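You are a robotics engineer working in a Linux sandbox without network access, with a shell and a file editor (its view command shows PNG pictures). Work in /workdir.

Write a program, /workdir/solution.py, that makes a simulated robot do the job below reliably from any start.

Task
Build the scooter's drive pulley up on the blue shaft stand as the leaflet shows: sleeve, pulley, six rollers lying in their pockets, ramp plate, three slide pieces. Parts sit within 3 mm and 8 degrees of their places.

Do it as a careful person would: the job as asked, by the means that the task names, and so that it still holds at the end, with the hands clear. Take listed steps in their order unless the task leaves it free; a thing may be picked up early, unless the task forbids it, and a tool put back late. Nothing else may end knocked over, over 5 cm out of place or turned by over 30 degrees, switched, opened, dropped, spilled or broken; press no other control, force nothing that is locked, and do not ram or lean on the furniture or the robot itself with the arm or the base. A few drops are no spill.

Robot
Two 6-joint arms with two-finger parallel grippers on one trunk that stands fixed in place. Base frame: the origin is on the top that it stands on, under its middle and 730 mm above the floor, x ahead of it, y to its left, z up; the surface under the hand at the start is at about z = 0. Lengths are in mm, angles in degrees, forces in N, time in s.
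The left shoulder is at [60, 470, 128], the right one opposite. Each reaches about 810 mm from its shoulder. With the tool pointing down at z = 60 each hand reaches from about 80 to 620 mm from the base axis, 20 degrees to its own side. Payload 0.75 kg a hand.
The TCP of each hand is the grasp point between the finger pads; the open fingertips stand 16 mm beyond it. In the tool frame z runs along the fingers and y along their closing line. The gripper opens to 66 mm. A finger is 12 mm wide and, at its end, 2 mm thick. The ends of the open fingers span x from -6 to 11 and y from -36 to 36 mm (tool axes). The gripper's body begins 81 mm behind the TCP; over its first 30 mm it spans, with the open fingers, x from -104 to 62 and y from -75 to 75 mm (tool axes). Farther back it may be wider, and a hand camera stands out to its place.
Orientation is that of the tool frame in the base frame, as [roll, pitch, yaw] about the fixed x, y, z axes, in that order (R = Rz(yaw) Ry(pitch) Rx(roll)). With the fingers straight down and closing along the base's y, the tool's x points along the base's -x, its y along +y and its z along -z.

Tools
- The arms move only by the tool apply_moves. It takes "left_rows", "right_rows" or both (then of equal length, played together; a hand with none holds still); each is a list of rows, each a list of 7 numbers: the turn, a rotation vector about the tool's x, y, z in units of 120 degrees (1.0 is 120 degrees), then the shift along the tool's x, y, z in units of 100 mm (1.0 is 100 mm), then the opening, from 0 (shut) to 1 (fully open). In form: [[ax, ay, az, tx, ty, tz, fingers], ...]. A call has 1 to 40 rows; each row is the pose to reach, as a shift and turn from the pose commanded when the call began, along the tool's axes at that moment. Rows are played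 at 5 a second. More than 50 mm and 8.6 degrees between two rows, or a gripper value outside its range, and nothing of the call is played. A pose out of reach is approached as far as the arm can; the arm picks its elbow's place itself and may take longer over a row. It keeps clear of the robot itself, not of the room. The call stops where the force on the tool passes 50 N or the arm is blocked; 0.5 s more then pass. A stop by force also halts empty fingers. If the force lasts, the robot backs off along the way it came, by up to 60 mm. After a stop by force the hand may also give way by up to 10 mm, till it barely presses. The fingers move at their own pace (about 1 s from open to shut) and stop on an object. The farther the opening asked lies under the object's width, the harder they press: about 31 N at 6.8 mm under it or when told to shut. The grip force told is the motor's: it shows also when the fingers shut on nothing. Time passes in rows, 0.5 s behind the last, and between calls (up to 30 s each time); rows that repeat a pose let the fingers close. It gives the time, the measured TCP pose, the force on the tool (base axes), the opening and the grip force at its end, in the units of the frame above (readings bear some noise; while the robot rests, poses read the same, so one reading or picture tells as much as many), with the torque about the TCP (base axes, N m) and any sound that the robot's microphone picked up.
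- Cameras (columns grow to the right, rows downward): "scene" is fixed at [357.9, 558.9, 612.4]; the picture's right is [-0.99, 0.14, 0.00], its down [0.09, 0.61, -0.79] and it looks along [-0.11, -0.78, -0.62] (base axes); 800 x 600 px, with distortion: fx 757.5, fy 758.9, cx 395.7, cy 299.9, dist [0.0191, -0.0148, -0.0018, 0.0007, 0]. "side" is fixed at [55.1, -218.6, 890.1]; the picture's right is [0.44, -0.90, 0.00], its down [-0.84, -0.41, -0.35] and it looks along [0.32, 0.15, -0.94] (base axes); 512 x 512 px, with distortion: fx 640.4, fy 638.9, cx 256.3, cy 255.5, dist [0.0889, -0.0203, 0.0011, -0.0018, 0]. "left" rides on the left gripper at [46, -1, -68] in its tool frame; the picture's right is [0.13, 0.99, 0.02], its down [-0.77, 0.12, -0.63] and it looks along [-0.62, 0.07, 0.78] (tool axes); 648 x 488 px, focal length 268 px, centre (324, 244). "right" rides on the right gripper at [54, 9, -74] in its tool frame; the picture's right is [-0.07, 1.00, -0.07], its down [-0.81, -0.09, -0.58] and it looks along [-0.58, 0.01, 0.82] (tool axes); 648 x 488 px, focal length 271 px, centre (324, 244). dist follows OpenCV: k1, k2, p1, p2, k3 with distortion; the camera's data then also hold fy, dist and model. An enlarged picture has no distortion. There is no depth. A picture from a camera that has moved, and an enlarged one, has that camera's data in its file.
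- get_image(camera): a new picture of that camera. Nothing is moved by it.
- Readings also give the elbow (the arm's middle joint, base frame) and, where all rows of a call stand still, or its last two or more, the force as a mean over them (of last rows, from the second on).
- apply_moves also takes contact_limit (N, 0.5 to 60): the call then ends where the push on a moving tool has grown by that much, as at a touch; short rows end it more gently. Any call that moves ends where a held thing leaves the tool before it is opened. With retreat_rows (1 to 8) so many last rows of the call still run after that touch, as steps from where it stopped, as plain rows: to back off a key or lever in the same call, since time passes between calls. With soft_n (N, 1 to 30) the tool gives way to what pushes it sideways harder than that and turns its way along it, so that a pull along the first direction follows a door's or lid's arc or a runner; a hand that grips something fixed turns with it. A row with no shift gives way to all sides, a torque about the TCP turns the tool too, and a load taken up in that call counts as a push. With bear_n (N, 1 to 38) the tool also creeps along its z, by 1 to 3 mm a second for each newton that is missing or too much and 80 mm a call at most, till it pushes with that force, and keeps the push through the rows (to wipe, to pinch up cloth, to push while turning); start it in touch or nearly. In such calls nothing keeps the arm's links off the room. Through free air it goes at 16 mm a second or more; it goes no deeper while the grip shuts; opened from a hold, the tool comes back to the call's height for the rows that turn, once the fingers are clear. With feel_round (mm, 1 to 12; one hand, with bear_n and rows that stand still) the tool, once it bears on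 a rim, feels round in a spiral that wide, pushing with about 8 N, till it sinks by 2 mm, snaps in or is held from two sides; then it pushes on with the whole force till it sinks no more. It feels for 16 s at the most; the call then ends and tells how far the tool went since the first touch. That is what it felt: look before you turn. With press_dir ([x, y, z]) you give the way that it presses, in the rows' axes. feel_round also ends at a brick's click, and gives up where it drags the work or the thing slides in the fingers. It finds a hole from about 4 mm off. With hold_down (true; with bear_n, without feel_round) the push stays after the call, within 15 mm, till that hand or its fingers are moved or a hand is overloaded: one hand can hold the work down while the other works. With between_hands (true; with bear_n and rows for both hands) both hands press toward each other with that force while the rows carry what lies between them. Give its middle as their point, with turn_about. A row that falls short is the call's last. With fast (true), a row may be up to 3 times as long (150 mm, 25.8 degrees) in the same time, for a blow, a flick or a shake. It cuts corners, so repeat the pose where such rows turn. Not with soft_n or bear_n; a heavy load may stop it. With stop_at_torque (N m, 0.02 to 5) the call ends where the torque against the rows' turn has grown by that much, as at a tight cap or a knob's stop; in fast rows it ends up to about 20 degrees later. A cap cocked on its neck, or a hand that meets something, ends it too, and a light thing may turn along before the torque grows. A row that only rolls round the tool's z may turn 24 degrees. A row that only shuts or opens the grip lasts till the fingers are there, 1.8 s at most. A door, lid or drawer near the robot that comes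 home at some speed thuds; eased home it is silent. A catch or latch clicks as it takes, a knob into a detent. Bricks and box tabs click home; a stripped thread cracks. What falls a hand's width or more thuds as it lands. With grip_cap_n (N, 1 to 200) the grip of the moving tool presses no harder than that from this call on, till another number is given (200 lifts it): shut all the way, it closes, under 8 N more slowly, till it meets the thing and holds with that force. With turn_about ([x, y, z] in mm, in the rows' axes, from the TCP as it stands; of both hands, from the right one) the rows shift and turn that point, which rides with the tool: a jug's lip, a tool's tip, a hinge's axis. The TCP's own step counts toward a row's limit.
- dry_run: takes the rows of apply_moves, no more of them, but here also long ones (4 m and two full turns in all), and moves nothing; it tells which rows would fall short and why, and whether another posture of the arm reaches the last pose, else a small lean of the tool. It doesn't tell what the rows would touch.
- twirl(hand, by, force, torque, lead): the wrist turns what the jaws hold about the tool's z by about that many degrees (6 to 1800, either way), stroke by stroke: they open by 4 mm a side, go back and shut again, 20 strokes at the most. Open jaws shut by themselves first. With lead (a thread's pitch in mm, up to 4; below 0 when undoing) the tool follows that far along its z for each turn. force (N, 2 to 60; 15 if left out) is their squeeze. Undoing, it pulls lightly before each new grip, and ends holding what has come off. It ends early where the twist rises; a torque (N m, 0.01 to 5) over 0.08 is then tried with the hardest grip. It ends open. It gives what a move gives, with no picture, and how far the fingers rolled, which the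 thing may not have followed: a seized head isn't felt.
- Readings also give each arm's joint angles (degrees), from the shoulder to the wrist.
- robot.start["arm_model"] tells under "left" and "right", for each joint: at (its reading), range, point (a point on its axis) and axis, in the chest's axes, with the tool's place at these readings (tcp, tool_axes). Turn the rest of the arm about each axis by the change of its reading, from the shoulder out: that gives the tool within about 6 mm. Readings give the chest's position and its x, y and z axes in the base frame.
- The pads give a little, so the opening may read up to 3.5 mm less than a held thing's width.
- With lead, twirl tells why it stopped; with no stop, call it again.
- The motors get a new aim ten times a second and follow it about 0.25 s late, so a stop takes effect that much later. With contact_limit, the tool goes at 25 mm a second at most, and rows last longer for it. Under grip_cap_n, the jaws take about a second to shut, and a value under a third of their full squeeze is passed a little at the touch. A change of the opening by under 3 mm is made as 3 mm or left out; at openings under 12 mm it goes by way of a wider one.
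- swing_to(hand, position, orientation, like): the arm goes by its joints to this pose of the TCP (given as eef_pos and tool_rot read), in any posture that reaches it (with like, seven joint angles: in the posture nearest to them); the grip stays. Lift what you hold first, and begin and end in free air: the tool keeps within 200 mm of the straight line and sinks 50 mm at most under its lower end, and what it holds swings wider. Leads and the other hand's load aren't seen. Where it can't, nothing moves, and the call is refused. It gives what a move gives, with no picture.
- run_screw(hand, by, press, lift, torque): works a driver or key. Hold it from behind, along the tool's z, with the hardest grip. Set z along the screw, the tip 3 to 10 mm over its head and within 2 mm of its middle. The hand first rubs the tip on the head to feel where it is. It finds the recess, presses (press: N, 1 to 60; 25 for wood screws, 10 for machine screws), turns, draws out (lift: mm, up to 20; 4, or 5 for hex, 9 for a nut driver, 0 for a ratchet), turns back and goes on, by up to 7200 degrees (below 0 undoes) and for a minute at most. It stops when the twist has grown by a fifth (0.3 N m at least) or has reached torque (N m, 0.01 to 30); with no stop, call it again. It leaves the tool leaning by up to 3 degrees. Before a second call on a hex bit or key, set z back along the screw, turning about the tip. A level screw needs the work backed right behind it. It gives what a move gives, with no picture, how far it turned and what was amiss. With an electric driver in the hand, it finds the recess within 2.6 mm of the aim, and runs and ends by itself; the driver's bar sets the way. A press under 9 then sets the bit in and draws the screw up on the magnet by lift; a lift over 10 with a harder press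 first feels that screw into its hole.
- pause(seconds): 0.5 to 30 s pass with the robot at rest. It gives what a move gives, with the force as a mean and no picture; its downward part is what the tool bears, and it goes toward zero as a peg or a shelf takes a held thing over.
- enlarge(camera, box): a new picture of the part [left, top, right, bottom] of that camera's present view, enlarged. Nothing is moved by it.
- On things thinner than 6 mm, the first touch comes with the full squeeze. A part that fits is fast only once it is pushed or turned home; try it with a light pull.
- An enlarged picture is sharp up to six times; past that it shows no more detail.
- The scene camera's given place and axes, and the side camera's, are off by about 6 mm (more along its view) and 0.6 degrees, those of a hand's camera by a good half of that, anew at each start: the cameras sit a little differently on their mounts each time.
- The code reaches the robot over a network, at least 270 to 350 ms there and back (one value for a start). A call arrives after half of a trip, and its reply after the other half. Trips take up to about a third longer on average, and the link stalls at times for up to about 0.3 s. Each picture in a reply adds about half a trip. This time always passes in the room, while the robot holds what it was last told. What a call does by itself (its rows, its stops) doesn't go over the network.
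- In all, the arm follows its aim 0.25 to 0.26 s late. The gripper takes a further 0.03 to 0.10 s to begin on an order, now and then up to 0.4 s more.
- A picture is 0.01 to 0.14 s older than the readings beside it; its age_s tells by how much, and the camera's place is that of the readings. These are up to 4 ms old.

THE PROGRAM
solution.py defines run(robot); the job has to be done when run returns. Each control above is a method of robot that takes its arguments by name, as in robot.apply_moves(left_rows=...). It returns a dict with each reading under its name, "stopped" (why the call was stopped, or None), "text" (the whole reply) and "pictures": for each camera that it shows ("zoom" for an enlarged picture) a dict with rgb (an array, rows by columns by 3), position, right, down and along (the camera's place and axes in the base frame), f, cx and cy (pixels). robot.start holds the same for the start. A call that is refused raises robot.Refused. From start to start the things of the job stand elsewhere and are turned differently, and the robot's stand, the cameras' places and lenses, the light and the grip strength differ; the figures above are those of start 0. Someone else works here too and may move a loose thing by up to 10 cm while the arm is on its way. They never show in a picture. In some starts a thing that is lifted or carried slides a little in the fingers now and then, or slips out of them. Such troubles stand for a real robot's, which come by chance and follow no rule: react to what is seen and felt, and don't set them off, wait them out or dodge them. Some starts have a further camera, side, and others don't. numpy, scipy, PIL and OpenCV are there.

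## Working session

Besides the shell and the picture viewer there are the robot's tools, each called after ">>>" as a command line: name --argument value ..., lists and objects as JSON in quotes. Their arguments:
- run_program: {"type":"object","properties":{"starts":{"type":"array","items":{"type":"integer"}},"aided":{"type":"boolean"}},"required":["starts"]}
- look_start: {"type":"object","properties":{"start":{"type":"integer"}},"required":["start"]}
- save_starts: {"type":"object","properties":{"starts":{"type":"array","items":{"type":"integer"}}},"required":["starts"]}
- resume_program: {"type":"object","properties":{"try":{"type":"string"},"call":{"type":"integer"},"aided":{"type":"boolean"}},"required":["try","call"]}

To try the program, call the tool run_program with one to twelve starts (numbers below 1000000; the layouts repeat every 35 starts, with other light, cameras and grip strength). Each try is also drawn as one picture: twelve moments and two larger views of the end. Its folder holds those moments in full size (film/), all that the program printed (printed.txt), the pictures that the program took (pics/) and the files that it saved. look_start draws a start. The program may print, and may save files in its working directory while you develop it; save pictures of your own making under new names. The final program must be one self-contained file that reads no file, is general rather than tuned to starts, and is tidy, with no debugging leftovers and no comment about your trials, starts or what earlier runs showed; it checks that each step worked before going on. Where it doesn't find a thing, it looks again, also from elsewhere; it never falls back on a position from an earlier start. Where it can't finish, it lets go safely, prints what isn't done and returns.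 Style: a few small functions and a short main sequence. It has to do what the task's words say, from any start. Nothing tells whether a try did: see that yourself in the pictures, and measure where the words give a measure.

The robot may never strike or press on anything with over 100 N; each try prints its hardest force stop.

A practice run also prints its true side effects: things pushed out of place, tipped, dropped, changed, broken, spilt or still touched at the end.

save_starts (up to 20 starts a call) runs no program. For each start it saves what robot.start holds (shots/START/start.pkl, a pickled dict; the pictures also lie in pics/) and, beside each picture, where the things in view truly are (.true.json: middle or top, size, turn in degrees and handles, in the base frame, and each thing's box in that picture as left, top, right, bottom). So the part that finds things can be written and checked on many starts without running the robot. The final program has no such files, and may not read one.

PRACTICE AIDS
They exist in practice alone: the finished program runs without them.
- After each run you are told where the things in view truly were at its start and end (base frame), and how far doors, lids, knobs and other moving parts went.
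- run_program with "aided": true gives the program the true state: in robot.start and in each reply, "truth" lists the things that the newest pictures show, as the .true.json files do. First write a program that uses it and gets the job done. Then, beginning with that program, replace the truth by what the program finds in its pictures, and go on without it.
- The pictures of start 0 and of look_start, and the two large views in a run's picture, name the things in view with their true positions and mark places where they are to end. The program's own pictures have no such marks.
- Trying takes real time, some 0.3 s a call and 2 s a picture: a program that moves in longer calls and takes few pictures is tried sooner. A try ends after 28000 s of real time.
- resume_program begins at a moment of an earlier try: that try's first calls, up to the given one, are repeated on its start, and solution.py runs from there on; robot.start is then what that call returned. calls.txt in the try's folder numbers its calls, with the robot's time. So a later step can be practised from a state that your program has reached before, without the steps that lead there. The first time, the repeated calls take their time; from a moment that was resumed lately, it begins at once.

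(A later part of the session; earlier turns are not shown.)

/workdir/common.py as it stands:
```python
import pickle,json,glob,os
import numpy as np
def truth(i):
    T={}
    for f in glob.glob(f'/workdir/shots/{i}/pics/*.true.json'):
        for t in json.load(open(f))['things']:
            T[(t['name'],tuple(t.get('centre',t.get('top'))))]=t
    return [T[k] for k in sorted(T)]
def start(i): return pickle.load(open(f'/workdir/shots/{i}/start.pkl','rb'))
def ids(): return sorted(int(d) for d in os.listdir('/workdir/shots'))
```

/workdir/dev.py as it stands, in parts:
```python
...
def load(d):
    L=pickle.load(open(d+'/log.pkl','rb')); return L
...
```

```bash
cd /workdir && cat src/g_calib.py src/h_plan.py
```

```text
# ---------------------------------------------------------------- calibration and survey

def sight_stand(view, near):
    """The stand's pose in a view whose camera may be several degrees off."""
    rough = locate([view], [Part(Stand, pose(near))], grid(span(40, 2), span(40, 2), span(16, 8)), certainty(10, 4))
    tilted = [Part(Stand, pose(apply(rough.T, Z * 9), [*tilt, 0]) @ pose(Z * -9)) for tilt in grid(span(8, 2), span(8, 2))]
    return locate([view], tilted, grid(span(1, 1), span(1, 1), span(3, 3)), certainty(10, 4))


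def find_stand(bench):
    """Looks over the bench for the blue stand. Gives the view that shows it."""
    cells = grid(np.arange(100, 480, 4), span(280, 4), [bench.level])
    for x, y in ((270, 0), (270, 140), (270, -140), (170, 0), (350, 0)):
        view = bench.visit(np.array([x, y, bench.level]), 330).look()
        for spot in peaks(cells, standing_out(view, Stand, cells + 10 * Z), 0.2, 80, 2):
            stand = sight_stand(view, spot)
            if stand.score > 0.55 and angle(stand.T[:3, 2], Z) < 12:
                bench.stand = Part(Stand, pose([*stand.T[:2, 3], bench.level]))
                return view
    raise Trouble('the stand is not to be seen')


def varied_postures(bench, arm, count):
    """Joint angles, as unlike each other as can be, from which a camera sees the stand."""
    centre = bench.stand.centre - 12 * Z
    qs = np.array([arm.joints(T) for T in bench.viewpoints(arm, centre, 200, 35)
                   if angle(apply(T, arm.mount[:3, 3]) - centre, Z) < 33])
    if len(qs) < count:
        raise Trouble('the stand is out of reach')
    chosen = [qs[qs[:, 5].argmin()]]
    while len(chosen) < count:
        chosen.append(qs[np.min([length((qs - q) * [3, 3, 3, 3, 3, 1]) for q in chosen], 0).argmax()])
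    return sorted(chosen, key=lambda q: -q[5] * arm.q[5])


def sight_from_all_sides(bench, arm):
    """The stand, with the motors' angles, from several postures, and the fingertips, all in the camera's frame."""
    sightings, pictures = [], []
    for q in varied_postures(bench, arm, 5):
        bench.travel(arm, arm.forward(q))
        view = arm.look()
        stand = sight_stand(view, bench.stand.T[:3, 3])
        pictures.append(view.rgb)
        if stand.score > 0.55:
            sightings.append((arm.motors, inverse(view.T) @ stand.T))
    still = View(np.mean(pictures, 0), view.f, view.middle, arm.mount)
    fingers = locate([still], [Part(Fingers, pose())], grid(span(11, 1), span(11, 1), span(12, 2)), certainty(10, 0.3))
    return sightings, apply(inverse(arm.mount) @ fingers.T, TIP)


def solve_calibration(bench, seen_by_arms):
    """Finds the joint offsets, camera mounts, size factor and stand's place that explain all sightings."""
    def misfit(x):
        terms = [x[24:25] / 5]
        for arm, own, (sightings, tips) in zip(bench.arms, x[:24].reshape(2, 12), seen_by_arms):
            mount = nudged(arm.mount, own[6:9], own[9:])
            terms += [own / np.r_[1.5, 0.8, 0.8, 3, 3, 3, 4, 4, 4, 0.35, 0.35, 0.35],
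                      (apply(mount, tips) - TIP) / 0.3]
            for motors, seen in sightings:
                T = arm.forward(motors + own[:6]) @ mount @ pose(seen[:3, 3] * (1 + x[24] / 100), seen[:3, :3])
                terms += [(apply(T, Z * 10) - Z * 10 - x[25:]) / [0.4, 0.4, 0.6], T[:2, 2] / 0.006]
        return np.concatenate(terms)

    x = least_squares(misfit, np.r_[np.zeros(25), bench.stand.T[:3, 3]]).x
    result = least_squares(misfit, x, loss='cauchy', f_scale=2)
    return result.x, np.mean(abs(result.fun) < 4)


def calibrate(bench, pictures):
    """Finds the stand and the leaflet, and calibrates both arms on the stand."""
    views = [arm.view(pictures[arm.side]) for arm in bench.arms]
    for _ in range(3):
        views.append(find_stand(bench))
        bench.leaflet = find_leaflet(views, bench.stand.T[:3, 3] - BOARD * Z)
        seen_by_arms = [sight_from_all_sides(bench, arm) for arm in bench.arms]
        x, agreeing = solve_calibration(bench, seen_by_arms)
        if agreeing > 0.92 and all(len(sightings) > 3 for sightings, _ in seen_by_arms):
            for arm, own in zip(bench.arms, x[:24].reshape(2, 12)):
                arm.offsets, arm.mount = own[:6], nudged(arm.mount, own[6:9], own[9:])
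            Shape.scale, bench.stand.T = 1 + x[24] / 100, pose(x[25:])
            return
    raise Trouble('the views of the stand do not agree')


def cover(bench, cells, start):
    """Views that between them show nearly all of some cells of the bench from above."""
    views, halo = [], np.vstack([ring(22, 0, 6)[:, 0], 36 * Z])
    for arm in sorted(bench.arms, key=lambda arm: arm is not bench.working):
        while len(mine := cells[cells[:, 1] * arm.shoulder[1] > 0]) > 6:
            crowd = (length(mine[:, None] - mine) < 115).sum(1)
            target = mine[np.argsort(-crowd + length(mine - start) / 25)[0]]
            cells = cells[length(cells - target) > 45]
            with contextlib.suppress(Trouble):
                views.append(bench.visit(target, 280, [arm]).look())
                shown = views[-1].shows(views[-1].pixels(cells[:, None] + halo)).all(1)
                cells = cells[~shown | (unit(views[-1].eye - cells)[:, 2] < 0.76)]
    return views


def flat_spots(views, cells):
    """The cells in the order of how plain their surroundings look."""
    roughness = np.zeros(len(cells))
    for view in views:
        pixels = view.pixels(cells[:, None] + grid(span(24, 1.5), span(24, 1.5), [0]))
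        shown = view.shows(pixels).all(1) & (unit(view.eye - cells)[:, 2] > 0.7)
        roughness = np.maximum(roughness, shown * np.percentile(length(sample(view.soft_slant, pixels)), 98, axis=1))
    return cells[np.argsort(np.where(roughness > 0, roughness, 2) + length(cells - 130 * X) / 1000)]


def survey(bench, wanted, wider=0):
    """Finds the leaflet, so many loose parts of each shape, and spots on which to set a part down."""
    foot = bench.stand.T[:3, 3]

    def cells(step):
        spots = grid(np.arange(100 - wider / 4, 550 + wider / 2, step), foot[1] + span(280 + wider, step), foot[2:])
        return spots[apply(inverse(bench.leaflet.T), spots)[:, 0] < wider / 2] if bench.leaflet else spots

    views = cover(bench, cells(20), foot + wider * X)
    bench.leaflet = find_leaflet(views, foot - BOARD * Z) or bench.leaflet
    bench.loose, known = [], [bench.leaflet] * bool(bench.leaflet) + bench.assembly()
    for shape in (Pulley, Plate, Roller, Sleeve, Slide):
        for view in views:
            view.hide_all(known)
        found = find_parts(views, shape, cells(2)) if wanted[shape] else []
        known = sorted(found, key=lambda part: 0.2 * bench.failures_at(part) - part.rank)[:wanted[shape]]
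        bench.loose += known
    bench.spots = flat_spots(views, grid(np.arange(120, 400, 15), span(75, 15), foot[2:]))


# ---------------------------------------------------------------- choosing a hand and a grip

Hold = collections.namedtuple('Hold', 'T width cost fitting')    # the tool in a part's frame
Stance = collections.namedtuple('Stance', 'cost T opening')      # a part's pose as a hold takes it or leaves it
Move = collections.namedtuple('Move', 'cost arm hold start end final')


@functools.cache
def holds(shape):
    """All the ways of holding a shape. Only those across its first grip's width can fit it."""
    found = []
    for axis, width, middle, depths in shape.grips:
        turns = [0] if axis is Z and not shape.period else range(0, 360, 10)
        for sign, turn, depth in itertools.product((1, -1), turns, depths):
            T = pose(middle * Shape.scale, swing(Y, sign * axis)) @ pose(turn=Y * turn) @ pose(Z * depth - TIP)
            found.append(Hold(T, width * Shape.scale, 0.4 * (depths[0] - depth), width == shape.grips[0][1]))
    return found


def above(bench, held, T):
    """The pose over T at which the held part clears the shaft."""
    return nudged(T, Z * (bench.level + Stand.height + 14 - apply(T, held.outline())[:, 2].min()))


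def tightness(room, T, width, floor):
    """How nearly a hand at T, open a little more than a width, touches anything; and that opening."""
    body = room.around(apply(T, HAND_BODY))
    choices = []
    for spare in (12, 7):
        fingers = [apply(T, mirrored(finger(width + spare, margin))) for margin in (0, 1.2, 3)]
        gaps = np.array([body - 4, room.from_leaflet(fingers[0]) - 2, 3 * (fingers[0][:, 2].min() - floor)])
        if gaps.min() > 0:
            scrapes = sum(cost for cost, points in zip((8, 1.5, 0.5), fingers) if room.touches(points))
            choices.append((scrapes + np.maximum(0, 1.5 - gaps / 4).sum() + (12 - spare) / 10, width + spare))
        if body < 4 or choices and choices[0][0] <= 0.5:
            break
    return min(choices, default=(np.inf, 0))


def stances(bench, room, shape, poses, fitting=False):
    """For each arm and hold, the easiest stance at a part that lies in one of some poses."""
    best = {}
    floor = Part(shape, poses[0]).outline()[:, 2].min()
    for same, (index, hold) in itertools.product([T for P in poses for T in shape.alike(P)], enumerate(holds(shape))):
        T = same @ hold.T
        if T[2, 2] > -0.55 or abs(T[2, 1]) > 0.5 or fitting and not hold.fitting:
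            continue
        before = above(bench, Part(shape, inverse(hold.T)), T) if fitting else T @ pose(-STAND_OFF * Z)
        slacks = {arm: min(arm.slack(before), arm.slack(nudged(T, 20 * Z))) for arm in bench.arms if arm.slack(T) > 2}
        if max(slacks.values(), default=0) < 2 or room.around(apply(before, HAND_BODY)) < 6:
            continue
        cost, opening = tightness(room, T, hold.width, floor)
        cost += (angle(T[:3, 2], -Z) / 25) ** 2 + 10 * T[2, 1] ** 2 + hold.cost / 2
        for arm, slack in slacks.items():
            stance = Stance(cost + max(0, 1.5 - slack / 6), same, opening)
            if slack >= 2 and stance.cost < best.get((arm, index), [np.inf])[0]:
                best[arm, index] = stance
    return best


def easiest(shape, starts, ends, extra=0, final=False):
    """The easiest move between two sets of stances."""
    moves = [Move(starts[key].cost + ends[key].cost + extra, key[0], holds(shape)[key[1]], starts[key], ends[key], final)
             for key in starts if key in ends]
    return min(moves, key=lambda move: move.cost, default=Move(np.inf, *[None] * 5))


def free_spots(bench, room, shape):
    """The flat spots, those with room for a shape first."""
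    return sorted(bench.spots, key=lambda spot: -min(shape.radius + 35, *room.from_parts(spot[None])))


def plan(bench, part, seats, regrip):
    """The next move that brings a part to one of the seats: straight there, or to a spot for another grip or hand."""
    shape, room = part.shape, Room(bench, part)
    here = stances(bench, Room(bench), shape, [part.T])
    there = stances(bench, room, shape, [bench.stand.T @ seat for seat in seats], fitting=True)
    best = easiest(shape, here, there, final=True)
    for rests in (shape.rests[:1], shape.rests):
        if not here or not there or best.cost < regrip + sum(min(s.cost for s in end.values()) for end in (here, there)):
            break
        spot = free_spots(bench, room, shape)[0]
        stops = [stances(bench, room, shape, [rest.T]) for rest in shape.lying(spot, rests, 30)]
        onward = [easiest(shape, stop, there, regrip).cost for stop in stops]
        for _ in range(2 * (len(rests) > 1)):
            onward = [min(own, *[easiest(shape, stop, other, cost + regrip).cost for other, cost in zip(stops, onward)])
                      for stop, own in zip(stops, onward)]
        best = min(best, *[easiest(shape, here, *pair) for pair in zip(stops, onward)], key=lambda move: move.cost)
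        if best.cost < 2 * regrip + 8:
            break
    if not best.arm:
        raise Trouble('no hand can take it and fit it')
    return best
```

```bash
cd /workdir && cat src/i_handle.py src/j_job.py
```

```text
# ---------------------------------------------------------------- taking and placing

def turned_about(part, axis, turns):
    """Copies of a part, turned about an outer axis through its centre."""
    return [Part(part.shape, pose(part.centre, axis * turn) @ pose(-part.centre) @ part.T) for turn in turns]


def how_it_lies(views, shape, spot, others):
    """A small part near a spot: in one of its resting poses if that fits well, else in any."""
    aside = span(shape.height / 2 + 4, 1.25)
    fit = locate(views, shape.lying(spot), grid(aside, aside, [0]), certainty(5, 5), others, keep=10)
    if fit.score < 0.66:
        ups = unit(np.vstack([ring(1, z, count)[:, 0] for z, count in ((0, 12), (0.6, 10), (-0.6, 10), (2, 6), (-2, 6))]))
        guesses = shape.lying(np.r_[fit.centre[:2], spot[2]], list(ups), 20)
        tumbled = locate(views, guesses, grid(span(7.5, 1.25), span(7.5, 1.25), [0]), certainty(5, 12), others, keep=30)
        fit = tumbled if tumbled.score > fit.score + 0.03 else fit
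    return locate(views, [fit], grid(span(1, 1), span(1, 1), [0]), certainty(4, 5), others)


def inspect(bench, part):
    """Looks closely at a small part from two sides, to learn how it lies."""
    others, views = bench.assembly() * bench.on_stand(part), []
    arms = [min(bench.arms, key=lambda arm: length(arm.shoulder - part.centre))]
    spot = np.r_[part.centre[:2], max(bench.level, part.outline()[:, 2].min())]
    while len(views) < 2:
        arm = bench.visit(spot + 11 * Z, 150, arms, views)
        views.append(arm.look(spot + grid([-38, 38], [-38, 38], [0, 30])))
        views[-1].hide_all(other for other in others if other.shape is part.shape)
        spots = candidates(views[0].reduced(spot, 1.2), part.shape, spot + grid(span(24, 1.5), span(24, 1.5), [0]))
        if not spots:
            raise Trouble('it is no longer where it was')
        spot = min(spots, key=lambda near: length(near - spot))
    seen = how_it_lies(views, part.shape, spot - 2 * Z, others)
    if seen.score < 0.5:
        raise Trouble('it is no longer where it was')
    part.T = seen.T


def back_off(arm, shift):
    """Draws a hand straight back, as far as it reaches that way."""
    goals = [nudged(arm.T, share * shift) for share in (1, 0.75, 0.5, 0.3)]
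    goal = max(goals, key=lambda T: min(0, arm.slack(T)))
    arm.slide_to(goal)


def sight_loose(view, part):
    """Where a part lies that the hand is just about to take."""
    heights, spread = ([0], 0.25) if part.shape.small else (span(8, 4), 3)
    seen = locate([view], turned_about(part, Z, span(8, 4)), grid(span(12, 1), span(12, 1), heights),
                  certainty([4, 4, spread], 2), keep=10)
    if seen.score < 0.5:
        raise Trouble('it is no longer where it was')
    return part.brought_to(seen.T)


def take(bench, shape, move):
    """Looks once more from just before the part, grips it and lifts it."""
    arm, hold, part = move.arm, move.hold, Part(shape, move.start.T)
    arm.opening = move.start.opening
    bench.travel(arm, move.start.T @ hold.T @ pose(-STAND_OFF * Z))
    aim = T = sight_loose(arm.look(part.surroundings(15)), part) @ hold.T
    if min(arm.slack(T), arm.slack(nudged(T, 20 * Z))) < -2:
        raise Trouble('it is out of reach')
    for learn, good_enough in ((0.5, 1.8), (0, 2), (0, 2.5), (0, 4)):
        arm.slide_to(aim @ pose(-20 * Z), learn=learn)
        arm.slide_to(aim, pace=0.4)
        miss = gap(arm.T, T)[:3]
        if length(miss) < good_enough:
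            break
        aim = nudged(aim, np.clip(0.7 * miss, -2, 2))
    if length(miss) < 4:
        arm.grip(0)
    if not -4 < arm.width - hold.width < 1.5:
        arm.grip(move.start.opening)
        back_off(arm, -STAND_OFF * T[:3, 2])
        raise Trouble('the fingers missed it')
    arm.held, arm.taken_at = Part(shape, nudged(inverse(hold.T), apply(inverse(arm.T), T[:3, 3]) * [1, 0, 1])), arm.T
    back_off(arm, 35 * Z)


def let_go(arm, rise):
    arm.drive([arm.q], learn=0)
    arm.held = None
    arm.grip(arm.width + 9)
    back_off(arm, rise * unit(Z - arm.T[:3, 2]))


def set_down(bench, arm, T):
    """Lowers the held part till the board, or the table beside it, bears it, and lets go. Gives the part."""
    bench.travel(arm, nudged(T, 25 * Z))
    arm.slide_to(nudged(T, 7 * Z), pace=0.4)
    for depth in (4, 4 + BOARD):
        arm.slide_to(nudged(T, -depth * Z), pace=0.3)
        if arm.T[2, 3] > T[2, 3] - depth + 2.5:
            break
    bench.loose.append(Part(arm.held.shape, arm.T @ arm.held.T))
    let_go(arm, 35)
    return bench.loose[-1]


def sight_held(arm):
    """Measures how the held part sits in the fingers, where it can slide and, more rarely, swivel between the pads."""
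    axes, part = arm.T[:3, :3], Part(arm.held.shape, arm.T @ arm.held.T)
    view = arm.look(part.surroundings(8))
    if part.shape.small:
        view, guesses, depths, depth, roll = View(view.rgb, view.f, view.middle, view.T), [part], [0], 0.6, 0.5
    else:
        guesses, depths, depth, roll = turned_about(part, Z, span(21, 3)), span(6, 2), 2, 3
    shifts = grid(span(8, 0.8), span(1, 0.5), depths) @ axes.T
    seen, swivelled = (locate([view], some, shifts, certainty([2, 0.5, depth], [0.5, pitch, roll], axes), keep=8)
                       for some, pitch in ((guesses, 1.5), (turned_about(part, axes[:, 1], span(20, 4)), 4)))
    seen = swivelled if swivelled.score > seen.score + 0.07 else seen
    if seen.score < 0.4:
        raise Trouble('it sits askew in the fingers')
    arm.held.T = inverse(arm.T) @ part.brought_to(seen.T)


def sight_assembly(bench, view, reach=21, turn=60):
    """Measures where the stand is. Once the pulley is on, its ribs give the stand's frame its yaw."""
    mark, prior = bench.landmark(), certainty([4, 4, 0.5], [0.4, 0.4, 3 if turn else 0.4])
    seen = locate([view], [mark], grid(span(reach, 1.5), span(reach, 1.5), span(3, 3)), prior)
    seen = locate([view], [seen] + [Part(mark.shape, nudged(seen.T, s)) for s in ring(2.5, 0, 6)[:, 0]], IN_PLACE, prior, keep=7)
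    if turn and mark.shape.period:
        turned = locate([view], turned_about(seen, Z, span(turn, 2)), IN_PLACE, prior, keep=5)
        seen = turned if turned.score > seen.score + 0.01 else seen
    if seen.score < 0.48:
        raise Trouble('the stand is no longer where it was')
    return mark.brought_to(seen.T) @ inverse(mark.T) @ bench.stand.T


def upright(T):
    """A sighting of the stand without its tilt, kept true at the height of the work."""
    return pose(apply(T, 50 * Z) - 50 * Z, Z * heading(T[:3, 0]))


def lookouts(bench, arm, T):
    """Poses near T from which the camera sees the assembly past the held part; one to each side of a big part."""
    view, room, mark = arm.view(arm.first_picture), Room(bench), bench.landmark()
    view.hide(apply(arm.T, arm.held.surroundings(2)))
    points = apply(mark.T, mark.edges_seen_from(mark.centre + 200 * Z).mean(1))
    sides, way = [np.arange(60, 220, 20), -np.arange(60, 220, 20)], 1000
    if arm.held.shape.small:
        sides, way, points = [span(40, 20)], 400, np.vstack([points, apply(T, arm.held.outline())])

    def merit(P):
        shown = view.shows(view.pixels(apply(arm.T @ inverse(P), points))).mean()
        return min(shown, 0.75) - length(gap(P, T)) / way + min(0, arm.slack(P) - 1, room.for_hand(arm, P) - 8)

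    start, level = above(bench, arm.held, T), pose(turn=Z * heading(T[:3, 0]))
    shifts = [apply(level, grid(span(90, 15), side, [0, 20, 45, 75, 110])) for side in sides]
    best = [max((nudged(start, shift) for shift in some), key=merit) for some in shifts]
    return [P for P in best if merit(P) > 0.1]


def take_aim(bench, arm, seat):
    """Measures the assembly and the held part with the same camera. Gives the hand's pose with the part seated."""
    sightings = []
    for T in lookouts(bench, arm, bench.stand.T @ seat @ inverse(arm.held.T)):
        bench.travel(arm, T)
        view = arm.look(bench.landmark().surroundings(8))
        view.hide(apply(arm.T, arm.held.surroundings(2)))
        with contextlib.suppress(Trouble):
            sightings.append(upright(sight_assembly(bench, view)))
    if not sightings:
        raise Trouble('the stand is no longer where it was')
    bench.stand.T = nudged(sightings[0], *gap(sightings[0], sightings[-1]).reshape(2, 3) / 2)
    sight_held(arm)
    T = bench.stand.T @ seat @ inverse(arm.held.T)
    if min(arm.slack(T), arm.slack(above(bench, arm.held, T))) < -2:
        raise Trouble('its seat is out of reach')
    return T


def hover(arm, T):
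    for learn in (0.5, 0.4, 0.3):
        arm.arrive(T, 10 * Z, learn)
        if length(gap(arm.T, T)[:2]) < 1:
            break


def sink(arm, T):
    """Lowers the held part in short, gentle steps till it is at T or catches. Gives how far short it is."""
    short = arm.T[2, 3] - T[2, 3]
    for _ in range(14):
        arm.slide_to(nudged(T, max(-3, short - 8) * Z), pace=0.3)
        before, short = short, arm.T[2, 3] - T[2, 3]
        if short < 1 or before - short < 2:
            break
    return short


def likeliest(misses):
    """Where beside its measured place a seat most likely is, given where the part has caught and which way it must go."""
    spots = grid(span(4.5, 0.25), span(4.5, 0.25), [0])
    odds = (1 + (length(spots) / 2) ** 2) ** -2
    for miss, way in misses:
        odds[length(spots - miss) < 1.1] *= 0.1
        odds[(spots - miss) @ way < -0.1] *= 0.15
    return spots[(np.exp(-(cdist(spots, spots) / 1.1) ** 2) @ odds).argmax()]


def fit_in(bench, arm, seat, depth):
    """Puts the held part into its seat. Where it catches, it is lifted, aimed anew and tried a little to one side."""
    misses, shape = [], arm.held.shape
    while len(misses) < 6:
        T = take_aim(bench, arm, seat)
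        aim = nudged(T, likeliest(misses))
        bench.travel(arm, nudged(above(bench, arm.held, aim), 2 * Z))
        hover(arm, nudged(aim, (depth * Shape.scale + 5) * Z))
        short = sink(arm, aim)
        if short < min(3 + 1.5 * len(misses), 6):
            bench.built.append(Part(shape, seat))
            return let_go(arm, 45)
        outward = (shape is Slide) * (1 if 8 < short < 14.5 else -1)    # at that height its leg stands on the plate
        misses.append((gap(T, arm.T)[:3] * [1, 1, 0], outward * (bench.stand.T @ seat)[:3, 0]))
        arm.slide_to(above(bench, arm.held, arm.T))
    raise Jam('it does not go in')


# ---------------------------------------------------------------- the job

# seats: in the stand's frame; depth: how far a part sinks from its first touch; turn: how far
# it may be turned in its seat; release: where, from its seat, it is let go
Step = collections.namedtuple('Step', 'name shape seats depth turn release', defaults=[7, (0, 0, 0)])
STEPS = [
    Step('sleeve', Sleeve, [pose(10 * Z)], 54),
    Step('pulley', Pulley, [pose(10 * Z)], 54),
    Step('rollers', Roller, [pose(turn=Z * yaw) @ pose([29, 7.5, 32.75], X * 90) for yaw in range(30, 360, 60)],
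         18, release=(1.8, 4.8, 0)),
    Step('ramp plate', Plate, [pose(46 * Z)], 18, turn=2.5),
    Step('slide pieces', Slide, [pose(turn=Z * yaw) @ pose([41.2, 0, 36]) for yaw in (0, 120, 240)], 18),
]


def sized(T):
    return pose(T[:3, 3] * Shape.scale, T[:3, :3])


def sight_step(bench, step, view, **search):
    """Measures where the stand is, whether it bears the expected parts of a step, none of them or all."""
    earlier = [part for part in bench.built if part.shape is not step.shape]
    for built in (bench.built, earlier, earlier + [Part(step.shape, sized(seat)) for seat in step.seats]):
        supposed = copy.copy(bench)
        supposed.built = built
        with contextlib.suppress(Trouble):
            return sight_assembly(supposed, view, **search)
    raise Trouble('the stand is not to be seen')


def views_of_assembly(bench, step, earlier):
    """Two new close views, their cameras posed by the assembly itself. If that has moved, it is searched for."""
    views = []
    for _ in range(5):
        arm = bench.visit(bench.stand.centre + 15 * Z, 185, earlier=earlier + views)
        view = arm.look(apply(bench.stand.T, np.vstack([ring(70, 0), ring(62, 62)])[:, 0]))
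        try:
            frame = sight_step(bench, step, view, turn=0 if views else 60)
        except Trouble:
            views, view = [], bench.visit(bench.stand.centre, 300, earlier=[view]).look()
            bench.stand.T = upright(sight_step(bench, step, view, reach=130))
            continue
        bench.stand.T = bench.stand.T if views else upright(frame)
        views.append(View(view.rgb, view.f, view.middle, bench.stand.T @ inverse(frame) @ view.T, view.free))
        if len(views) == 2:
            return views
    raise Trouble('the stand is not to be seen')


def find_stray(bench, step, views):
    """A part of a step that lies on the assembly but not in a seat, in a list."""
    others = bench.assembly()
    for view in views:
        view.hide_all(part for part in others if part.shape is step.shape)
    heights = Part(step.shape, sized(step.seats[0])).outline()[:, 2].min() + np.arange(8, step.depth, 8)
    cells = bench.stand.T[:3, 3] + grid(span(54, 2), span(54, 2), heights)
    strays = find_parts([views[0].reduced(cells.mean(0), 1.5)], step.shape, cells)[:2]
    if step.shape.small:
        strays = [how_it_lies(views, step.shape, part.centre - 10 * Z, others) for part in strays]
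    return [part for part in strays if bench.on_stand(part) and part.score > 0.6 + 0.05 * bench.failures_at(part)][:1]


def is_filled(bench, step, seat, views):
    """Whether a part sits in a seat as it should. None can sit too low."""
    ideal = Part(step.shape, bench.stand.T @ seat)
    others = [part for part in bench.assembly() if part.shape is not step.shape]
    seen = locate(views, turned_about(ideal, Z, span(6, 3)), grid(span(2, 1), span(2, 1), [0]), certainty(1.5, 2), others)
    shift, turn = seen.misfit(nudged(ideal.T, np.minimum(0, seen.centre - ideal.centre) * Z))
    return seen.score > (0.3 if step.shape.colour else 0.5) and shift < 2.7 and turn < step.turn


def empty_seats(bench, step):
    """Notes which of a step's seats are filled, and gives the others. Where one seems wrongly empty, it looks again."""
    absent = parts = [Part(step.shape, sized(seat)) for seat in step.seats]
    views = []
    for _ in range(3):
        views += views_of_assembly(bench, step, views)
        absent = [part for part in absent if not is_filled(bench, step, part.T, views[-2:])]
        if len(absent) <= missing(bench)[step.shape]:
            break
    bench.built = [part for part in bench.built if part.shape is not step.shape]
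    bench.built += [part for part in parts if part not in absent]
    if len(absent) > sum(part.shape is step.shape for part in bench.loose):
        bench.loose += find_stray(bench, step, views[:2])
    return [part.T for part in absent]


def missing(bench):
    return {step.shape: len(step.seats) - sum(part.shape is step.shape for part in bench.built) for step in STEPS}


def next_part(bench, shape):
    """A loose part: one astray on the stand, else the one with the most room. It is searched for if none is known."""
    for wider in (0, 60, 140, None):
        parts = [part for part in bench.loose if part.shape is shape]
        if parts:
            return max(parts, key=lambda p: (bench.on_stand(p), min(Room(bench, p).from_parts(p.centre[None]))))
        if wider is None:
            raise Trouble('none is to be seen')
        survey(bench, missing(bench), wider)


def bring(bench, step, seats):
    """Brings one part to an empty seat, by way of a free spot where it needs another grip or hand."""
    part = next_part(bench, step.shape)
    if step.shape is Pulley:
        seats = [seats[0] @ pose(turn=Z * yaw) for yaw in range(0, 60, 15)]
    for regrip in (4, 6, 8, 12, 20):
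        try:
            if step.shape.small:
                inspect(bench, part)
            move = plan(bench, part, [seat @ pose(step.release) for seat in seats], regrip)
            take(bench, step.shape, move)
        except Trouble:
            bench.failures.append(part.centre)
            raise
        finally:
            bench.loose.remove(part)
        if move.final:
            return fit_in(bench, move.arm, inverse(bench.stand.T) @ move.end.T, step.depth)
        part = set_down(bench, move.arm, move.end.T @ inverse(move.arm.held.T))


def way_out(bench, arm):
    """Where a hand can leave its part: where it came from, unless that was on the stand."""
    part = Part(arm.held.shape, arm.taken_at @ arm.held.T)
    places = [nudged(arm.taken_at, spot - np.r_[part.centre[:2], part.outline()[:, 2].min()])
              for spot in free_spots(bench, Room(bench), part.shape) if bench.on_stand(part)]
    return next((T for T in places if min(arm.slack(T), arm.slack(nudged(T, 25 * Z))) > 2), arm.taken_at)


def free_hands(bench):
    """Raises the hands, and sets down what they still hold."""
    for arm in bench.arms:
        with contextlib.suppress(Trouble):
            back_off(arm, max(0, bench.level + 130 - arm.T[2, 3]) * Z)
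        with contextlib.suppress(Trouble):
            if arm.held:
                set_down(bench, arm, way_out(bench, arm))


def assemble(bench):
    """Works through the steps. Where a step's first part jams, the step before it is checked again."""
    done = 0
    for _ in range(45):
        step = STEPS[done]
        try:
            if seats := empty_seats(bench, step):
                bring(bench, step, seats)
            else:
                done += 1
        except Trouble as trouble:
            print(f'{step.name}: {trouble}')
            free_hands(bench)
            if isinstance(trouble, Jam) and len(seats) == len(step.seats) and not any(map(bench.on_stand, bench.loose)):
                done = max(done - 1, 0)
        if done == len(STEPS):
            return


def run(robot):
    bench = Bench(robot)
    try:
        calibrate(bench, robot.start['pictures'])
        survey(bench, missing(bench))
        assemble(bench)
    except (Trouble, robot.Refused) as trouble:
        print('Stopped:', trouble)
    free_hands(bench)
    for arm in bench.arms:
        with contextlib.suppress(Trouble):
            bench.park(arm)
    undone = [step.name for step in STEPS if missing(bench)[step.shape]]
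    print('Not done: ' + ', '.join(undone) if undone else 'The pulley is built.')
```

```bash
cd /workdir && cat t/dbg.py ed.py sum.sh tr.sh; ls t; ls runs | tail -30
```

```text
# ---- development tracing
import pickle,time,traceback
np.set_printoptions(suppress=True,linewidth=200,precision=1)
LIMIT=2800; LOG=[]; CALLS=[]; _out=open('trace.txt','w'); _S=dict(t=0,calls=0,stack=[],bench=None)
def _say(*a): print('%4d c%d p%d'%(_S['t'],_S['calls'],len(LOG)-1),' '*len(_S['stack']),*a,file=_out,flush=True)
def _d(p): return f"{p.shape.__name__} {p.centre} yaw {heading(p.T[:3,0] if p.shape.period else p.T[:3,2]):.1f} tilt {angle(p.T[:3,2],Z):.1f}"
class _Robot:
    def __init__(s,r): s.r=r; s.start=r.start; s.Refused=r.Refused
    def __getattr__(s,n):
        def f(**k):
            if _S['t']>LIMIT: raise RuntimeError('time limit')
            r=getattr(s.r,n)(**k); _S['calls']+=1; _S['t']=r.get('time',_S['t']); _S['truth']=r.get('truth'); _S['reply']=r; CALLS.append((n,_S['stack'][:],{a:b for a,b in r.items() if a not in('pictures','text','truth')},[(A.aim,A.sag) for A in _S['bench'].arms]))
            if r.get('stopped'): _say('STOPPED',r['stopped'])
            if 'out of reach' in r.get('text',''): _say('STOPPED short',r['text'].split('out of reach')[1][:200].replace('\n',' '),[r.get(h+'_eef_pos') for h in('left','right') if h+'_rows' in k])
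            return r
        return f
_view=Arm.view
def _v(arm,p):
    v=_view(arm,p); v.n=len(LOG); B=_S['bench']
    LOG.append(dict(tag='/'.join(_S['stack']),side=arm.side,rgb=cv2.imencode('.png',v.rgb)[1],f=v.f,middle=v.middle,T=v.T,tool=arm.T,motors=arm.motors,width=arm.width,scale=Shape.scale,truth=_S.get('truth'),fits=[],
        held=arm.held and (arm.held.shape.__name__,arm.held.T),stand=B.stand and B.stand.T,leaflet=B.leaflet and B.leaflet.T,built=[(p.shape.__name__,p.T) for p in B.built],loose=[(p.shape.__name__,p.T) for p in B.loose])); return v
Arm.view=_v
_init=Bench.__init__
def _i(s,r): _S['bench']=s; _init(s,r)
Bench.__init__=_i
def _wrap(name,after=None,owner=None):
    f=getattr(owner,name) if owner else globals()[name]
    def g(*a,**k):
        _S['stack'].append(name); t=time.process_time()
        try: r=f(*a,**k)
        except Trouble as e:
            if not hasattr(e,'said'): e.said=1; _say('TROUBLE',name,e)
            raise
        finally: _S['stack'].pop()
        m=after(r,*a,**k) if after else ''
        if m is not None: _say(name,m,'(%.0fs)'%(time.process_time()-t) if time.process_time()-t>3 else '')
        return r
    setattr(owner,name,g) if owner else globals().__setitem__(name,g)
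def _loc(r,views,guesses,*a,**k):
    for v,f in zip(views,r.fits):
        if hasattr(v,'n') or 'sight_held' in _S['stack']: LOG[getattr(v,'n',-1)]['fits'].append((f.shape.__name__,f.T,f.score))
    if not {'survey','calibrate','find_parts'}&set(_S['stack']): return f"{_d(r)} score {r.score:.2f} moved {r.centre-guesses[0].centre}"
_wrap('locate',_loc)
_wrap('solve_calibration',lambda r,*a:f'{r[0][24:]} {r[1]:.2f} {r[0][:6]} {r[0][12:18]}')
_wrap('survey',lambda r,b,*a,**k:'; '.join(f'{p.shape.__name__[:3]} {p.centre.round()} {getattr(p,"rank",0):.2f}' for p in b.loose)+f' spot {b.spots[0]}')
_wrap('plan',lambda m,*a:f'{m.arm.side} final={m.final} cost {m.cost:.1f}={m.start.cost:.1f}+{m.end.cost:.1f} w {m.hold.width:.0f} open {m.start.opening:.0f} lean {angle((m.start.T@m.hold.T)[:3,2],-Z):.0f},{angle((m.end.T@m.hold.T)[:3,2],-Z):.0f}')
_wrap('grip',lambda r,a,o:f'{o:.1f} -> {a.width}',Arm)
_wrap('slide_to',lambda r,a,T,**k:f'{gap(T,a.T)}' if not {'back_off','sink'}&set(_S['stack']) else None,Arm)
_wrap('arrive',lambda r,a,T,*b,**k:f'{gap(T,a.T)}',Arm)
_sl=Arm.slide_to
def _slide(a,T,**k):
    _sl(a,T,**k)
    if _S['stack'][-1:]==['sink']: _S['push'].append('%s%.0fN'%(gap(_S['goal'],a.T)[:3],_S['reply'][a.side+'_force'][2]))
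Arm.slide_to=_slide
_ph=sink
def sink(arm,T,*a,**k): _S['goal']=T; _S['push']=[]; return _ph(arm,T,*a,**k)
_wrap('sink',lambda r,*a,**k:'%.1f '%r+' '.join(_S['push'][-4:]))
_sh=sight_held
def sight_held(arm,*a):
    b=Part(arm.held.shape,arm.held.T); r=_sh(arm,*a); _say('in hand',arm.held.centre-b.centre,gap(b.T,arm.held.T)[3:]); return r
_wrap('empty_seats',lambda r,b,s:f'{s.name} {len(r)} '+' '.join(f'STRAY {_d(p)} {getattr(p,"rank",0):.2f}' for p in b.loose if b.on_stand(p)))
for _n in 'calibrate inspect take set_down fit_in sight_held sight_assembly back_off free_hands bring views_of_assembly find_parts find_stray'.split(): _wrap(_n,lambda *a,**k:None)
_run=run
def run(robot):
    try: _run(_Robot(robot))
    except Exception: print(traceback.format_exc()[-200:]); _say(traceback.format_exc())
    finally: pickle.dump(LOG,open('log.pkl','wb')); pickle.dump(CALLS,open('calls.pkl','wb'))
import glob
def rep(a,b,count=1):
    hits=[f for f in glob.glob('/workdir/src/*.py')+['/workdir/t/dbg.py'] if a in open(f).read()]
    assert len(hits)==1,(hits,a)
    s=open(hits[0]).read(); assert s.count(a)==count,(s.count(a),a); open(hits[0],'w').write(s.replace(a,b))
def fn(name,new):
    """replace a whole top-level function/class or a method (name starts with spaces)"""
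    import re
    ind=name[:len(name)-len(name.lstrip())]; pat=re.compile(r'^'+ind+r'(?:def|class) '+name.strip()+r'[(:].*?(?=^\s{0,%d}\S|\Z)'%len(ind) if 0 else r'^'+ind+r'(?:def|class) '+name.strip()+r'[(:][^\n]*\n(?:\n*'+ind+r' +[^\n]*\n)*',re.M)
    hits=[f for f in glob.glob('/workdir/src/*.py') if pat.search(open(f).read())]
    assert len(hits)==1,(hits,name)
    s=open(hits[0]).read(); assert len(pat.findall(s))==1; new=new.strip('\n')
    s=pat.sub(lambda m:new+'\n' if new else '',s)
    if not new: s=s.replace('\n\n\n\n\n','\n\n\n').replace('\n\n\n    def','\n\n    def')
    open(hits[0],'w').write(s.rstrip('\n')+'\n')
# sum.sh run start [from-picture] : short story of a try
W=400 sh tr.sh $1 $2 'empty_seats|TROUBLE|plan |sink|solve|STOPPED| grip 0' | awk -v f=${3:--1} -v t=${4:-999} 'substr($3,2)+0>=f && substr($3,2)+0<=t' | sed -e 's/^ *[0-9]* c[0-9]* //; s/sink \([-0-9.]*\) .*/sink \1/; s/empty_seats //; s/plan \(.\)[a-z]* final=\(.\)[a-z]* cost \([0-9]*\).* w \([0-9]*\) open [0-9]* lean/\1\2 c\3 w\4/; s/([0-9]*s)//; s/grip 0.0 -> /g/; s/TROUBLE \([a-z_]*\) .*\(.\{14\}\)$/!\1 \2/; s/slide pieces/sl/; s/rollers/ro/' | awk '{p=$1; $1=""; if(p!=q) printf " %s", p; q=p; printf "%s;", $0} END{print ""}'
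# usage: tr.sh run start [grep]
grep -E '^ *[0-9]+ c[0-9]+' runs/$1_start$2/trace.txt | grep -E "${3:-.}" | sed -e 's/  */ /g' -e 's/\[ /[/g' -e 's/ \]/]/g' | cut -c1-${W:-330}
c.py
c2.py
c3.py
d1.py
d2.py
d3.py
dbg.py
e1.py
e2.py
e3.py
exp1.py
exp2.py
fake.py
h1.py
h2.py
held.py
inhand.py
p1.py
replay.py
s1.py
s2.py
show.py
truth.py
v1.py
x1.py
z1.py
012_start62
013_start0
013_start1
013_start2
013_start3
014_start0
014_start1
014_start2
014_start3
015_start0
015_start22
015_start3
015_start4
015_start5
015_start6
015_start7
015_start8
016_start8
017_start10
017_start11
017_start12
017_start13
017_start14
017_start16
017_start17
017_start24
017_start27
017_start3
017_start8
017_start9
```

```bash
cd /workdir && ls shots | tr '\n' ' '; cat t/show.py; cat t/v1.py; cat t/s1.py; cat dev.py; python3 -c "
import json
for s in (22,27):
    d=json.load(open(f'shots/{s}/pics/000_scene.true.json'))
    print(json.dumps(d)[:1500])
"
```

```text
0 1 10 11 12 13 14 15 16 17 18 19 2 20 21 22 23 24 25 26 27 28 29 3 30 31 32 33 34 35 36 4 5 6 7 70 71 8 9 # usage: show.py run start:pic[,pic..] ...   -> v/show.png
exec(open("/workdir/dev.py").read())
import os
ims=[]; size=int(os.environ.get('S',640)); crop=int(os.environ.get('C',0))
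for a in sys.argv[2:]:
    s,ps=a.split(':'); L=load(f'runs/{sys.argv[1]}_start{s}')
    for p in ps.split(','):
        raw=p.endswith('r'); l=L[int(p.rstrip('r'))]; Shape.scale=l['scale']; v=view_of(l)
        parts=[] if raw else [Part(globals()[n],T) for n,T,sc in l['fits'][-int(os.environ.get('F',1)):]]
        im=draw(v,parts,crop=crop,size=size,gamma=float(os.environ.get('G',.7)))
        cv2.putText(im,f"{s}:{p} "+' '.join('%.2f'%f[2] for f in l['fits']),(4,14),0,.45,(0,255,255),1); ims.append(im)
n=int(os.environ.get('N',2)); h=max(i.shape[0] for i in ims); w=max(i.shape[1] for i in ims)
M=np.zeros((h*-(-len(ims)//n),w*min(n,len(ims)),3),np.uint8)
for k,i in enumerate(ims): M[k//n*h:k//n*h+i.shape[0],k%n*w:k%n*w+i.shape[1]]=i
cv2.imwrite('v/show.png',M)
__name__='x'; exec(open('/workdir/t/replay.py').read())
# inspect / take / held replays against truth; prints the odd ones and statistics
kinds=sys.argv[1]; shapes=sys.argv[2].split(','); ST=collections.defaultdict(list)
for a in sys.argv[3:]:
  for rd in sorted(glob.glob('runs/%s_start%s'%tuple(a.split(':')))):
    L=load(rd); s=rd.split('start')[1]; done=collections.Counter()
    for i,l in enumerate(L):
        Shape.scale=l['scale']; tag=l['tag'].split('/')[-1]; old=l['fits'][-1] if l['fits'] else None; t0=time.time(); LAST.clear()
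        if l['stand'] is not None and l['truth'] and tr(l,'stand',0): gauge=Part(Stand,l['stand']).centre-tr(l,'stand',0)['centre']
        if not old or old[0] not in shapes: continue
        if 'i' in kinds and tag=='inspect' and L[i-1]['tag']==l['tag']:
            B=bench_at(l); V=iter([view_of(L[i-1]),view_of(l)]); part=min([p for p in B.loose if p.shape.__name__==old[0]],key=lambda p:length(p.T[:3,3]-old[1][:3,3]))
            class A: look=lambda *a:next(V); shoulder=0
            B.arms=[A]; B.visit=lambda *a,**k:A; attempt(inspect,B,part); r=LAST[-1] if LAST else None
        elif 't' in kinds and tag=='take':
            part=min([p for p in bench_at(l).loose if p.shape.__name__==old[0]],key=lambda p:length(p.centre-Part(p.shape,old[1]).centre)); attempt(sight_loose,view_of(l),part); r=LAST[-1]
        elif 'h' in kinds and tag=='sight_held' and any(x['tag'].endswith('take') for x in L[i-4:i]):
            class A: T=l['tool']; held=Part(G[l['held'][0]],l['held'][1]); look=lambda p:view_of(l)
            attempt(sight_held,A); r=min(LAST,key=lambda p:length(p.T[:3,3]-(A.T@A.held.T)[:3,3]))
        else: continue
        if r is None: print(s,i,'no candidate'); continue
        t=tr(l,NAME[old[0]],r.centre); e=r.centre-gauge-t.get('centre',np.nan); tilt=angle(r.T[:3,2],Z); f=lambda x:min(x,180-x) if r.shape.two_ended else x
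        dt=f(tilt)-f(t.get('tilt',0)); dy=(heading(r.T[:3,0])-t.get('yaw',0)+r.shape.period/2)%r.shape.period-r.shape.period/2 if r.shape.period and tilt<30 else 0
        ST[tag[:7],old[0]].append((r.score,abs(dt),abs(dy),time.time()-t0))
        odd=r.score<float(os.environ.get('M',.56)) or length(e[:2])>9 or abs(dt)>5 or abs(dy)>4
        if odd: print(s,i,tag[:7],old[0],'%.2f was %.2f'%(r.score,old[2]),e.round(),'dt %.0f dy %.0f'%(dt,dy),flush=True)
        if odd or os.environ.get('ALL'): IMS.append(crop(view_of(l),r.fits[-1],f'{s}:{i} {r.score:.2f}'))
for k,v in ST.items(): v=np.array(v); print(k,len(v),'score',np.percentile(v[:,0],[10,50]),'dt,dy,s',np.median(v[:,1:],0))
if IMS: sheet(IMS[:48],os.environ.get('O','v/show.png'))
__name__='x'; exec(open("/workdir/t/replay.py").read())
L=load('runs/015_start3'); p=np.array([410,63,5.])
for i in (30,44,58,67):
    l=L[i]; Shape.scale=l['scale']; B=bench_at(l); v=view_of(l)
    print(i,'level',B.level,'leaflet x',apply(inverse(B.leaflet.T),p),B.stand.T[:3,3],tr(l,'stand',p).get('centre'))
    cells=grid(410+span(20,2),63+span(20,2),[B.level])
    for k in range(2):
        s=standing_out(v,Sleeve,cells+11*Z); print('  ',s.max(),cells[s.argmax()]); 
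        if k==0: spot=cells[s.argmax()]
        v.hide_all([B.leaflet])
    f=locate([v],Sleeve.lying(spot,step=20),grid(span(6,1.5),span(6,1.5),[0,-BOARD]),certainty([4,4,1],2)); print('  ',f.centre,f.score,angle(f.T[:3,2],Z))
    IMS.append(crop(v,f,'%.2f'%f.score))
sheet(IMS)
# offline helpers
import sys,pickle,glob,time; sys.path.insert(0,'/workdir')
for _f in sorted(glob.glob('/workdir/src/[a-y]_*.py')): exec(compile(open(_f).read(),_f,'exec'))
from mont import mont
import common
np.set_printoptions(suppress=True,linewidth=200,precision=2)
def camT(c): return pose(c['position'],Rotation.from_matrix(np.array([c['right'],c['down'],c['along']]).T).as_matrix())
def draw(view,parts,others=(),crop=True,size=600,gamma=.7,pad=15):
    U=[view.trace(apply(p.T,p.edges_seen_from(view.eye,others)))[0] for p in parts]
    im=(255*(view.rgb[...,::-1]/255)**gamma).astype(np.uint8); im[view.free<.5]=im[view.free<.5]*[1,.8,.8]+[0,0,0]
    lo=np.zeros(2,int)
    if crop and U:
        u=np.vstack(U); lo=np.clip(u.min(0)-pad,0,[600,440]).astype(int); hi=np.maximum(u.max(0)+pad,lo+20).astype(int); im=im[lo[1]:hi[1],lo[0]:hi[0]]
    z=size/max(im.shape[:2]); im=cv2.resize(im,None,fx=z,fy=z,interpolation=cv2.INTER_CUBIC)
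    for u in U:
        if not len(u): continue
        ok=sample(view.free,u[None])[0]>.99
        for p in (u[ok]-lo+.5)*z-.5: cv2.circle(im,tuple((p*16).astype(int).tolist()),20,(0,255,0),-1,cv2.LINE_AA,4)
    return im
def load(d):
    L=pickle.load(open(d+'/log.pkl','rb')); return L
def mkarms(i=0):
    class R: start=common.start(i)
    return {s:Arm(R,s) for s in('left','right')}
ARMS=mkarms()
def view_of(l,cal=None,mounts=None):
    k=int(l['side']=='right'); A=ARMS[l['side']]; T=l['T']
    if cal is not None: tool=A.forward(l['motors']+cal['x'][12*k:12*k+6]); T=tool@cal['mounts'][k]
    else: tool=l['tool'] if 'tool' in l else T@inverse(mounts[k])
    v=View(cv2.imdecode(l['rgb'],1),l['f'],l['middle'],T); v.motors=l['motors']; v.tool=tool
    for s in(1,-1): v.hide(apply(tool,finger(l['width'])*[1,s,1]))
    return v
Laden=Pulley
{"time_s": 0.0, "things": [{"name": "blue shaft stand", "centre": [320.0, 57.0, 37.0], "size": [123.0, 123.0, 63.0], "yaw": -78.0, "tilt": 0, "foot_top_z": [5.0, 69.0], "box": [387, 297, 492, 384]}, {"name": "steel sleeve", "centre": [418.0, 262.0, 23.0], "size": [24.0, 24.0, 36.0], "yaw": 68.0, "tilt": 0, "foot_top_z": [5.0, 41.0], "box": [394, 191, 412, 221]}, {"name": "drive pulley", "centre": [285.0, 210.0, 27.0], "size": [114.0, 114.0, 44.0], "yaw": -41.0, "tilt": 0, "foot_top_z": [5.0, 49.0], "box": [297, 227, 387, 307]}, {"name": "gold ramp plate", "centre": [403.0, -135.0, 12.0], "size": [95.0, 96.0, 13.0], "yaw": 62.0, "tilt": 0, "foot_top_z": [5.0, 18.0], "box": [565, 379, 653, 455]}, {"name": "red roller", "centre": [297.0, -45.0, 15.0], "size": [19.0, 19.0, 15.0], "yaw": -4.0, "tilt": 90, "foot_top_z": [5.0, 25.0], "box": [470, 393, 492, 415]}, {"name": "red roller", "centre": [291.0, -112.0, 15.0], "size": [19.0, 19.0, 15.0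], "yaw": 173.0, "tilt": 90, "foot_top_z": [5.0, 25.0], "box": [507, 438, 531, 462]}, {"name": "red roller", "centre": [291.0, -148.0, 15.0], "size": [19.0, 19.0, 15.0], "yaw": 175.0, "tilt": 90, "foot_top_z": [5.0, 25.0], "box": [531, 463, 555, 487]}, {"name": "red roller", "centre": [250.0, -48.0, 15.0], "size": [19.0, 19.0, 15.0], "yaw": -179.0, "tilt": 90, "foot_top_z": [5.0, 25.0], "box": [437, 416, 460, 438]}, {"name": "red roller", "centre": [252.0, -100.0, 15.0], "size": [19.0, 19.0, 15.0], "yaw": -8.0, "tilt": 90, "foot_top_z": [5.0, 2
{"time_s": 0.0, "things": [{"name": "blue shaft stand", "centre": [249.0, 58.0, 30.0], "size": [115.0, 115.0, 60.0], "yaw": 103.0, "tilt": 0, "foot_top_z": [0.0, 59.0], "box": [351, 286, 445, 371]}, {"name": "steel sleeve", "centre": [348.0, 35.0, 17.0], "size": [22.0, 22.0, 34.0], "yaw": -143.0, "tilt": 0, "foot_top_z": [0.0, 33.0], "box": [462, 280, 482, 308]}, {"name": "drive pulley", "centre": [259.0, 222.0, 20.0], "size": [107.0, 107.0, 41.0], "yaw": -14.0, "tilt": 0, "foot_top_z": [0.0, 41.0], "box": [289, 195, 370, 270]}, {"name": "gold ramp plate", "centre": [417.0, -76.0, 6.0], "size": [90.0, 90.0, 12.0], "yaw": -98.0, "tilt": 0, "foot_top_z": [0.0, 12.0], "box": [535, 302, 609, 365]}, {"name": "red roller", "centre": [291.0, -33.0, 9.0], "size": [18.0, 18.0, 14.0], "yaw": 4.0, "tilt": 90, "foot_top_z": [0.0, 18.0], "box": [463, 350, 481, 368]}, {"name": "red roller", "centre": [298.0, -59.0, 9.0], "size": [18.0, 18.0, 14.0], "yaw": 2.0, "tilt": 90, "foot_top_z": [0.0, 18.0], "box": [482, 362, 500, 381]}, {"name": "red roller", "centre": [297.0, -126.0, 9.0], "size": [18.0, 18.0, 14.0], "yaw": -11.0, "tilt": 90, "foot_top_z": [0.0, 18.0], "box": [520, 404, 539, 423]}, {"name": "red roller", "centre": [236.0, -45.0, 9.0],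 "size": [18.0, 18.0, 14.0], "yaw": 5.0, "tilt": 90, "foot_top_z": [0.0, 18.0], "box": [434, 382, 452, 401]}, {"name": "red roller", "centre": [238.0, -83.0, 9.0], "size": [18.0, 18.0, 14.0], "yaw": 4.0, "tilt": 90, "foot_top_z": [0.0, 18.0], "box": [
```

>>> save_starts --starts '[57,62,92,97,59,94]'

```text
shots/57: start.pkl, pics/000_scene.true.json, pics/000_right.true.json, pics/000_left.true.json, pics/000_side.true.json
shots/62: start.pkl, pics/000_scene.true.json, pics/000_right.true.json, pics/000_left.true.json, pics/000_side.true.json
shots/92: start.pkl, pics/000_scene.true.json, pics/000_right.true.json, pics/000_left.true.json, pics/000_side.true.json
shots/97: start.pkl, pics/000_scene.true.json, pics/000_right.true.json, pics/000_left.true.json, pics/000_side.true.json
shots/59: start.pkl, pics/000_scene.true.json, pics/000_right.true.json, pics/000_left.true.json, pics/000_side.true.json
shots/94: start.pkl, pics/000_scene.true.json, pics/000_right.true.json, pics/000_left.true.json, pics/000_side.true.json
```

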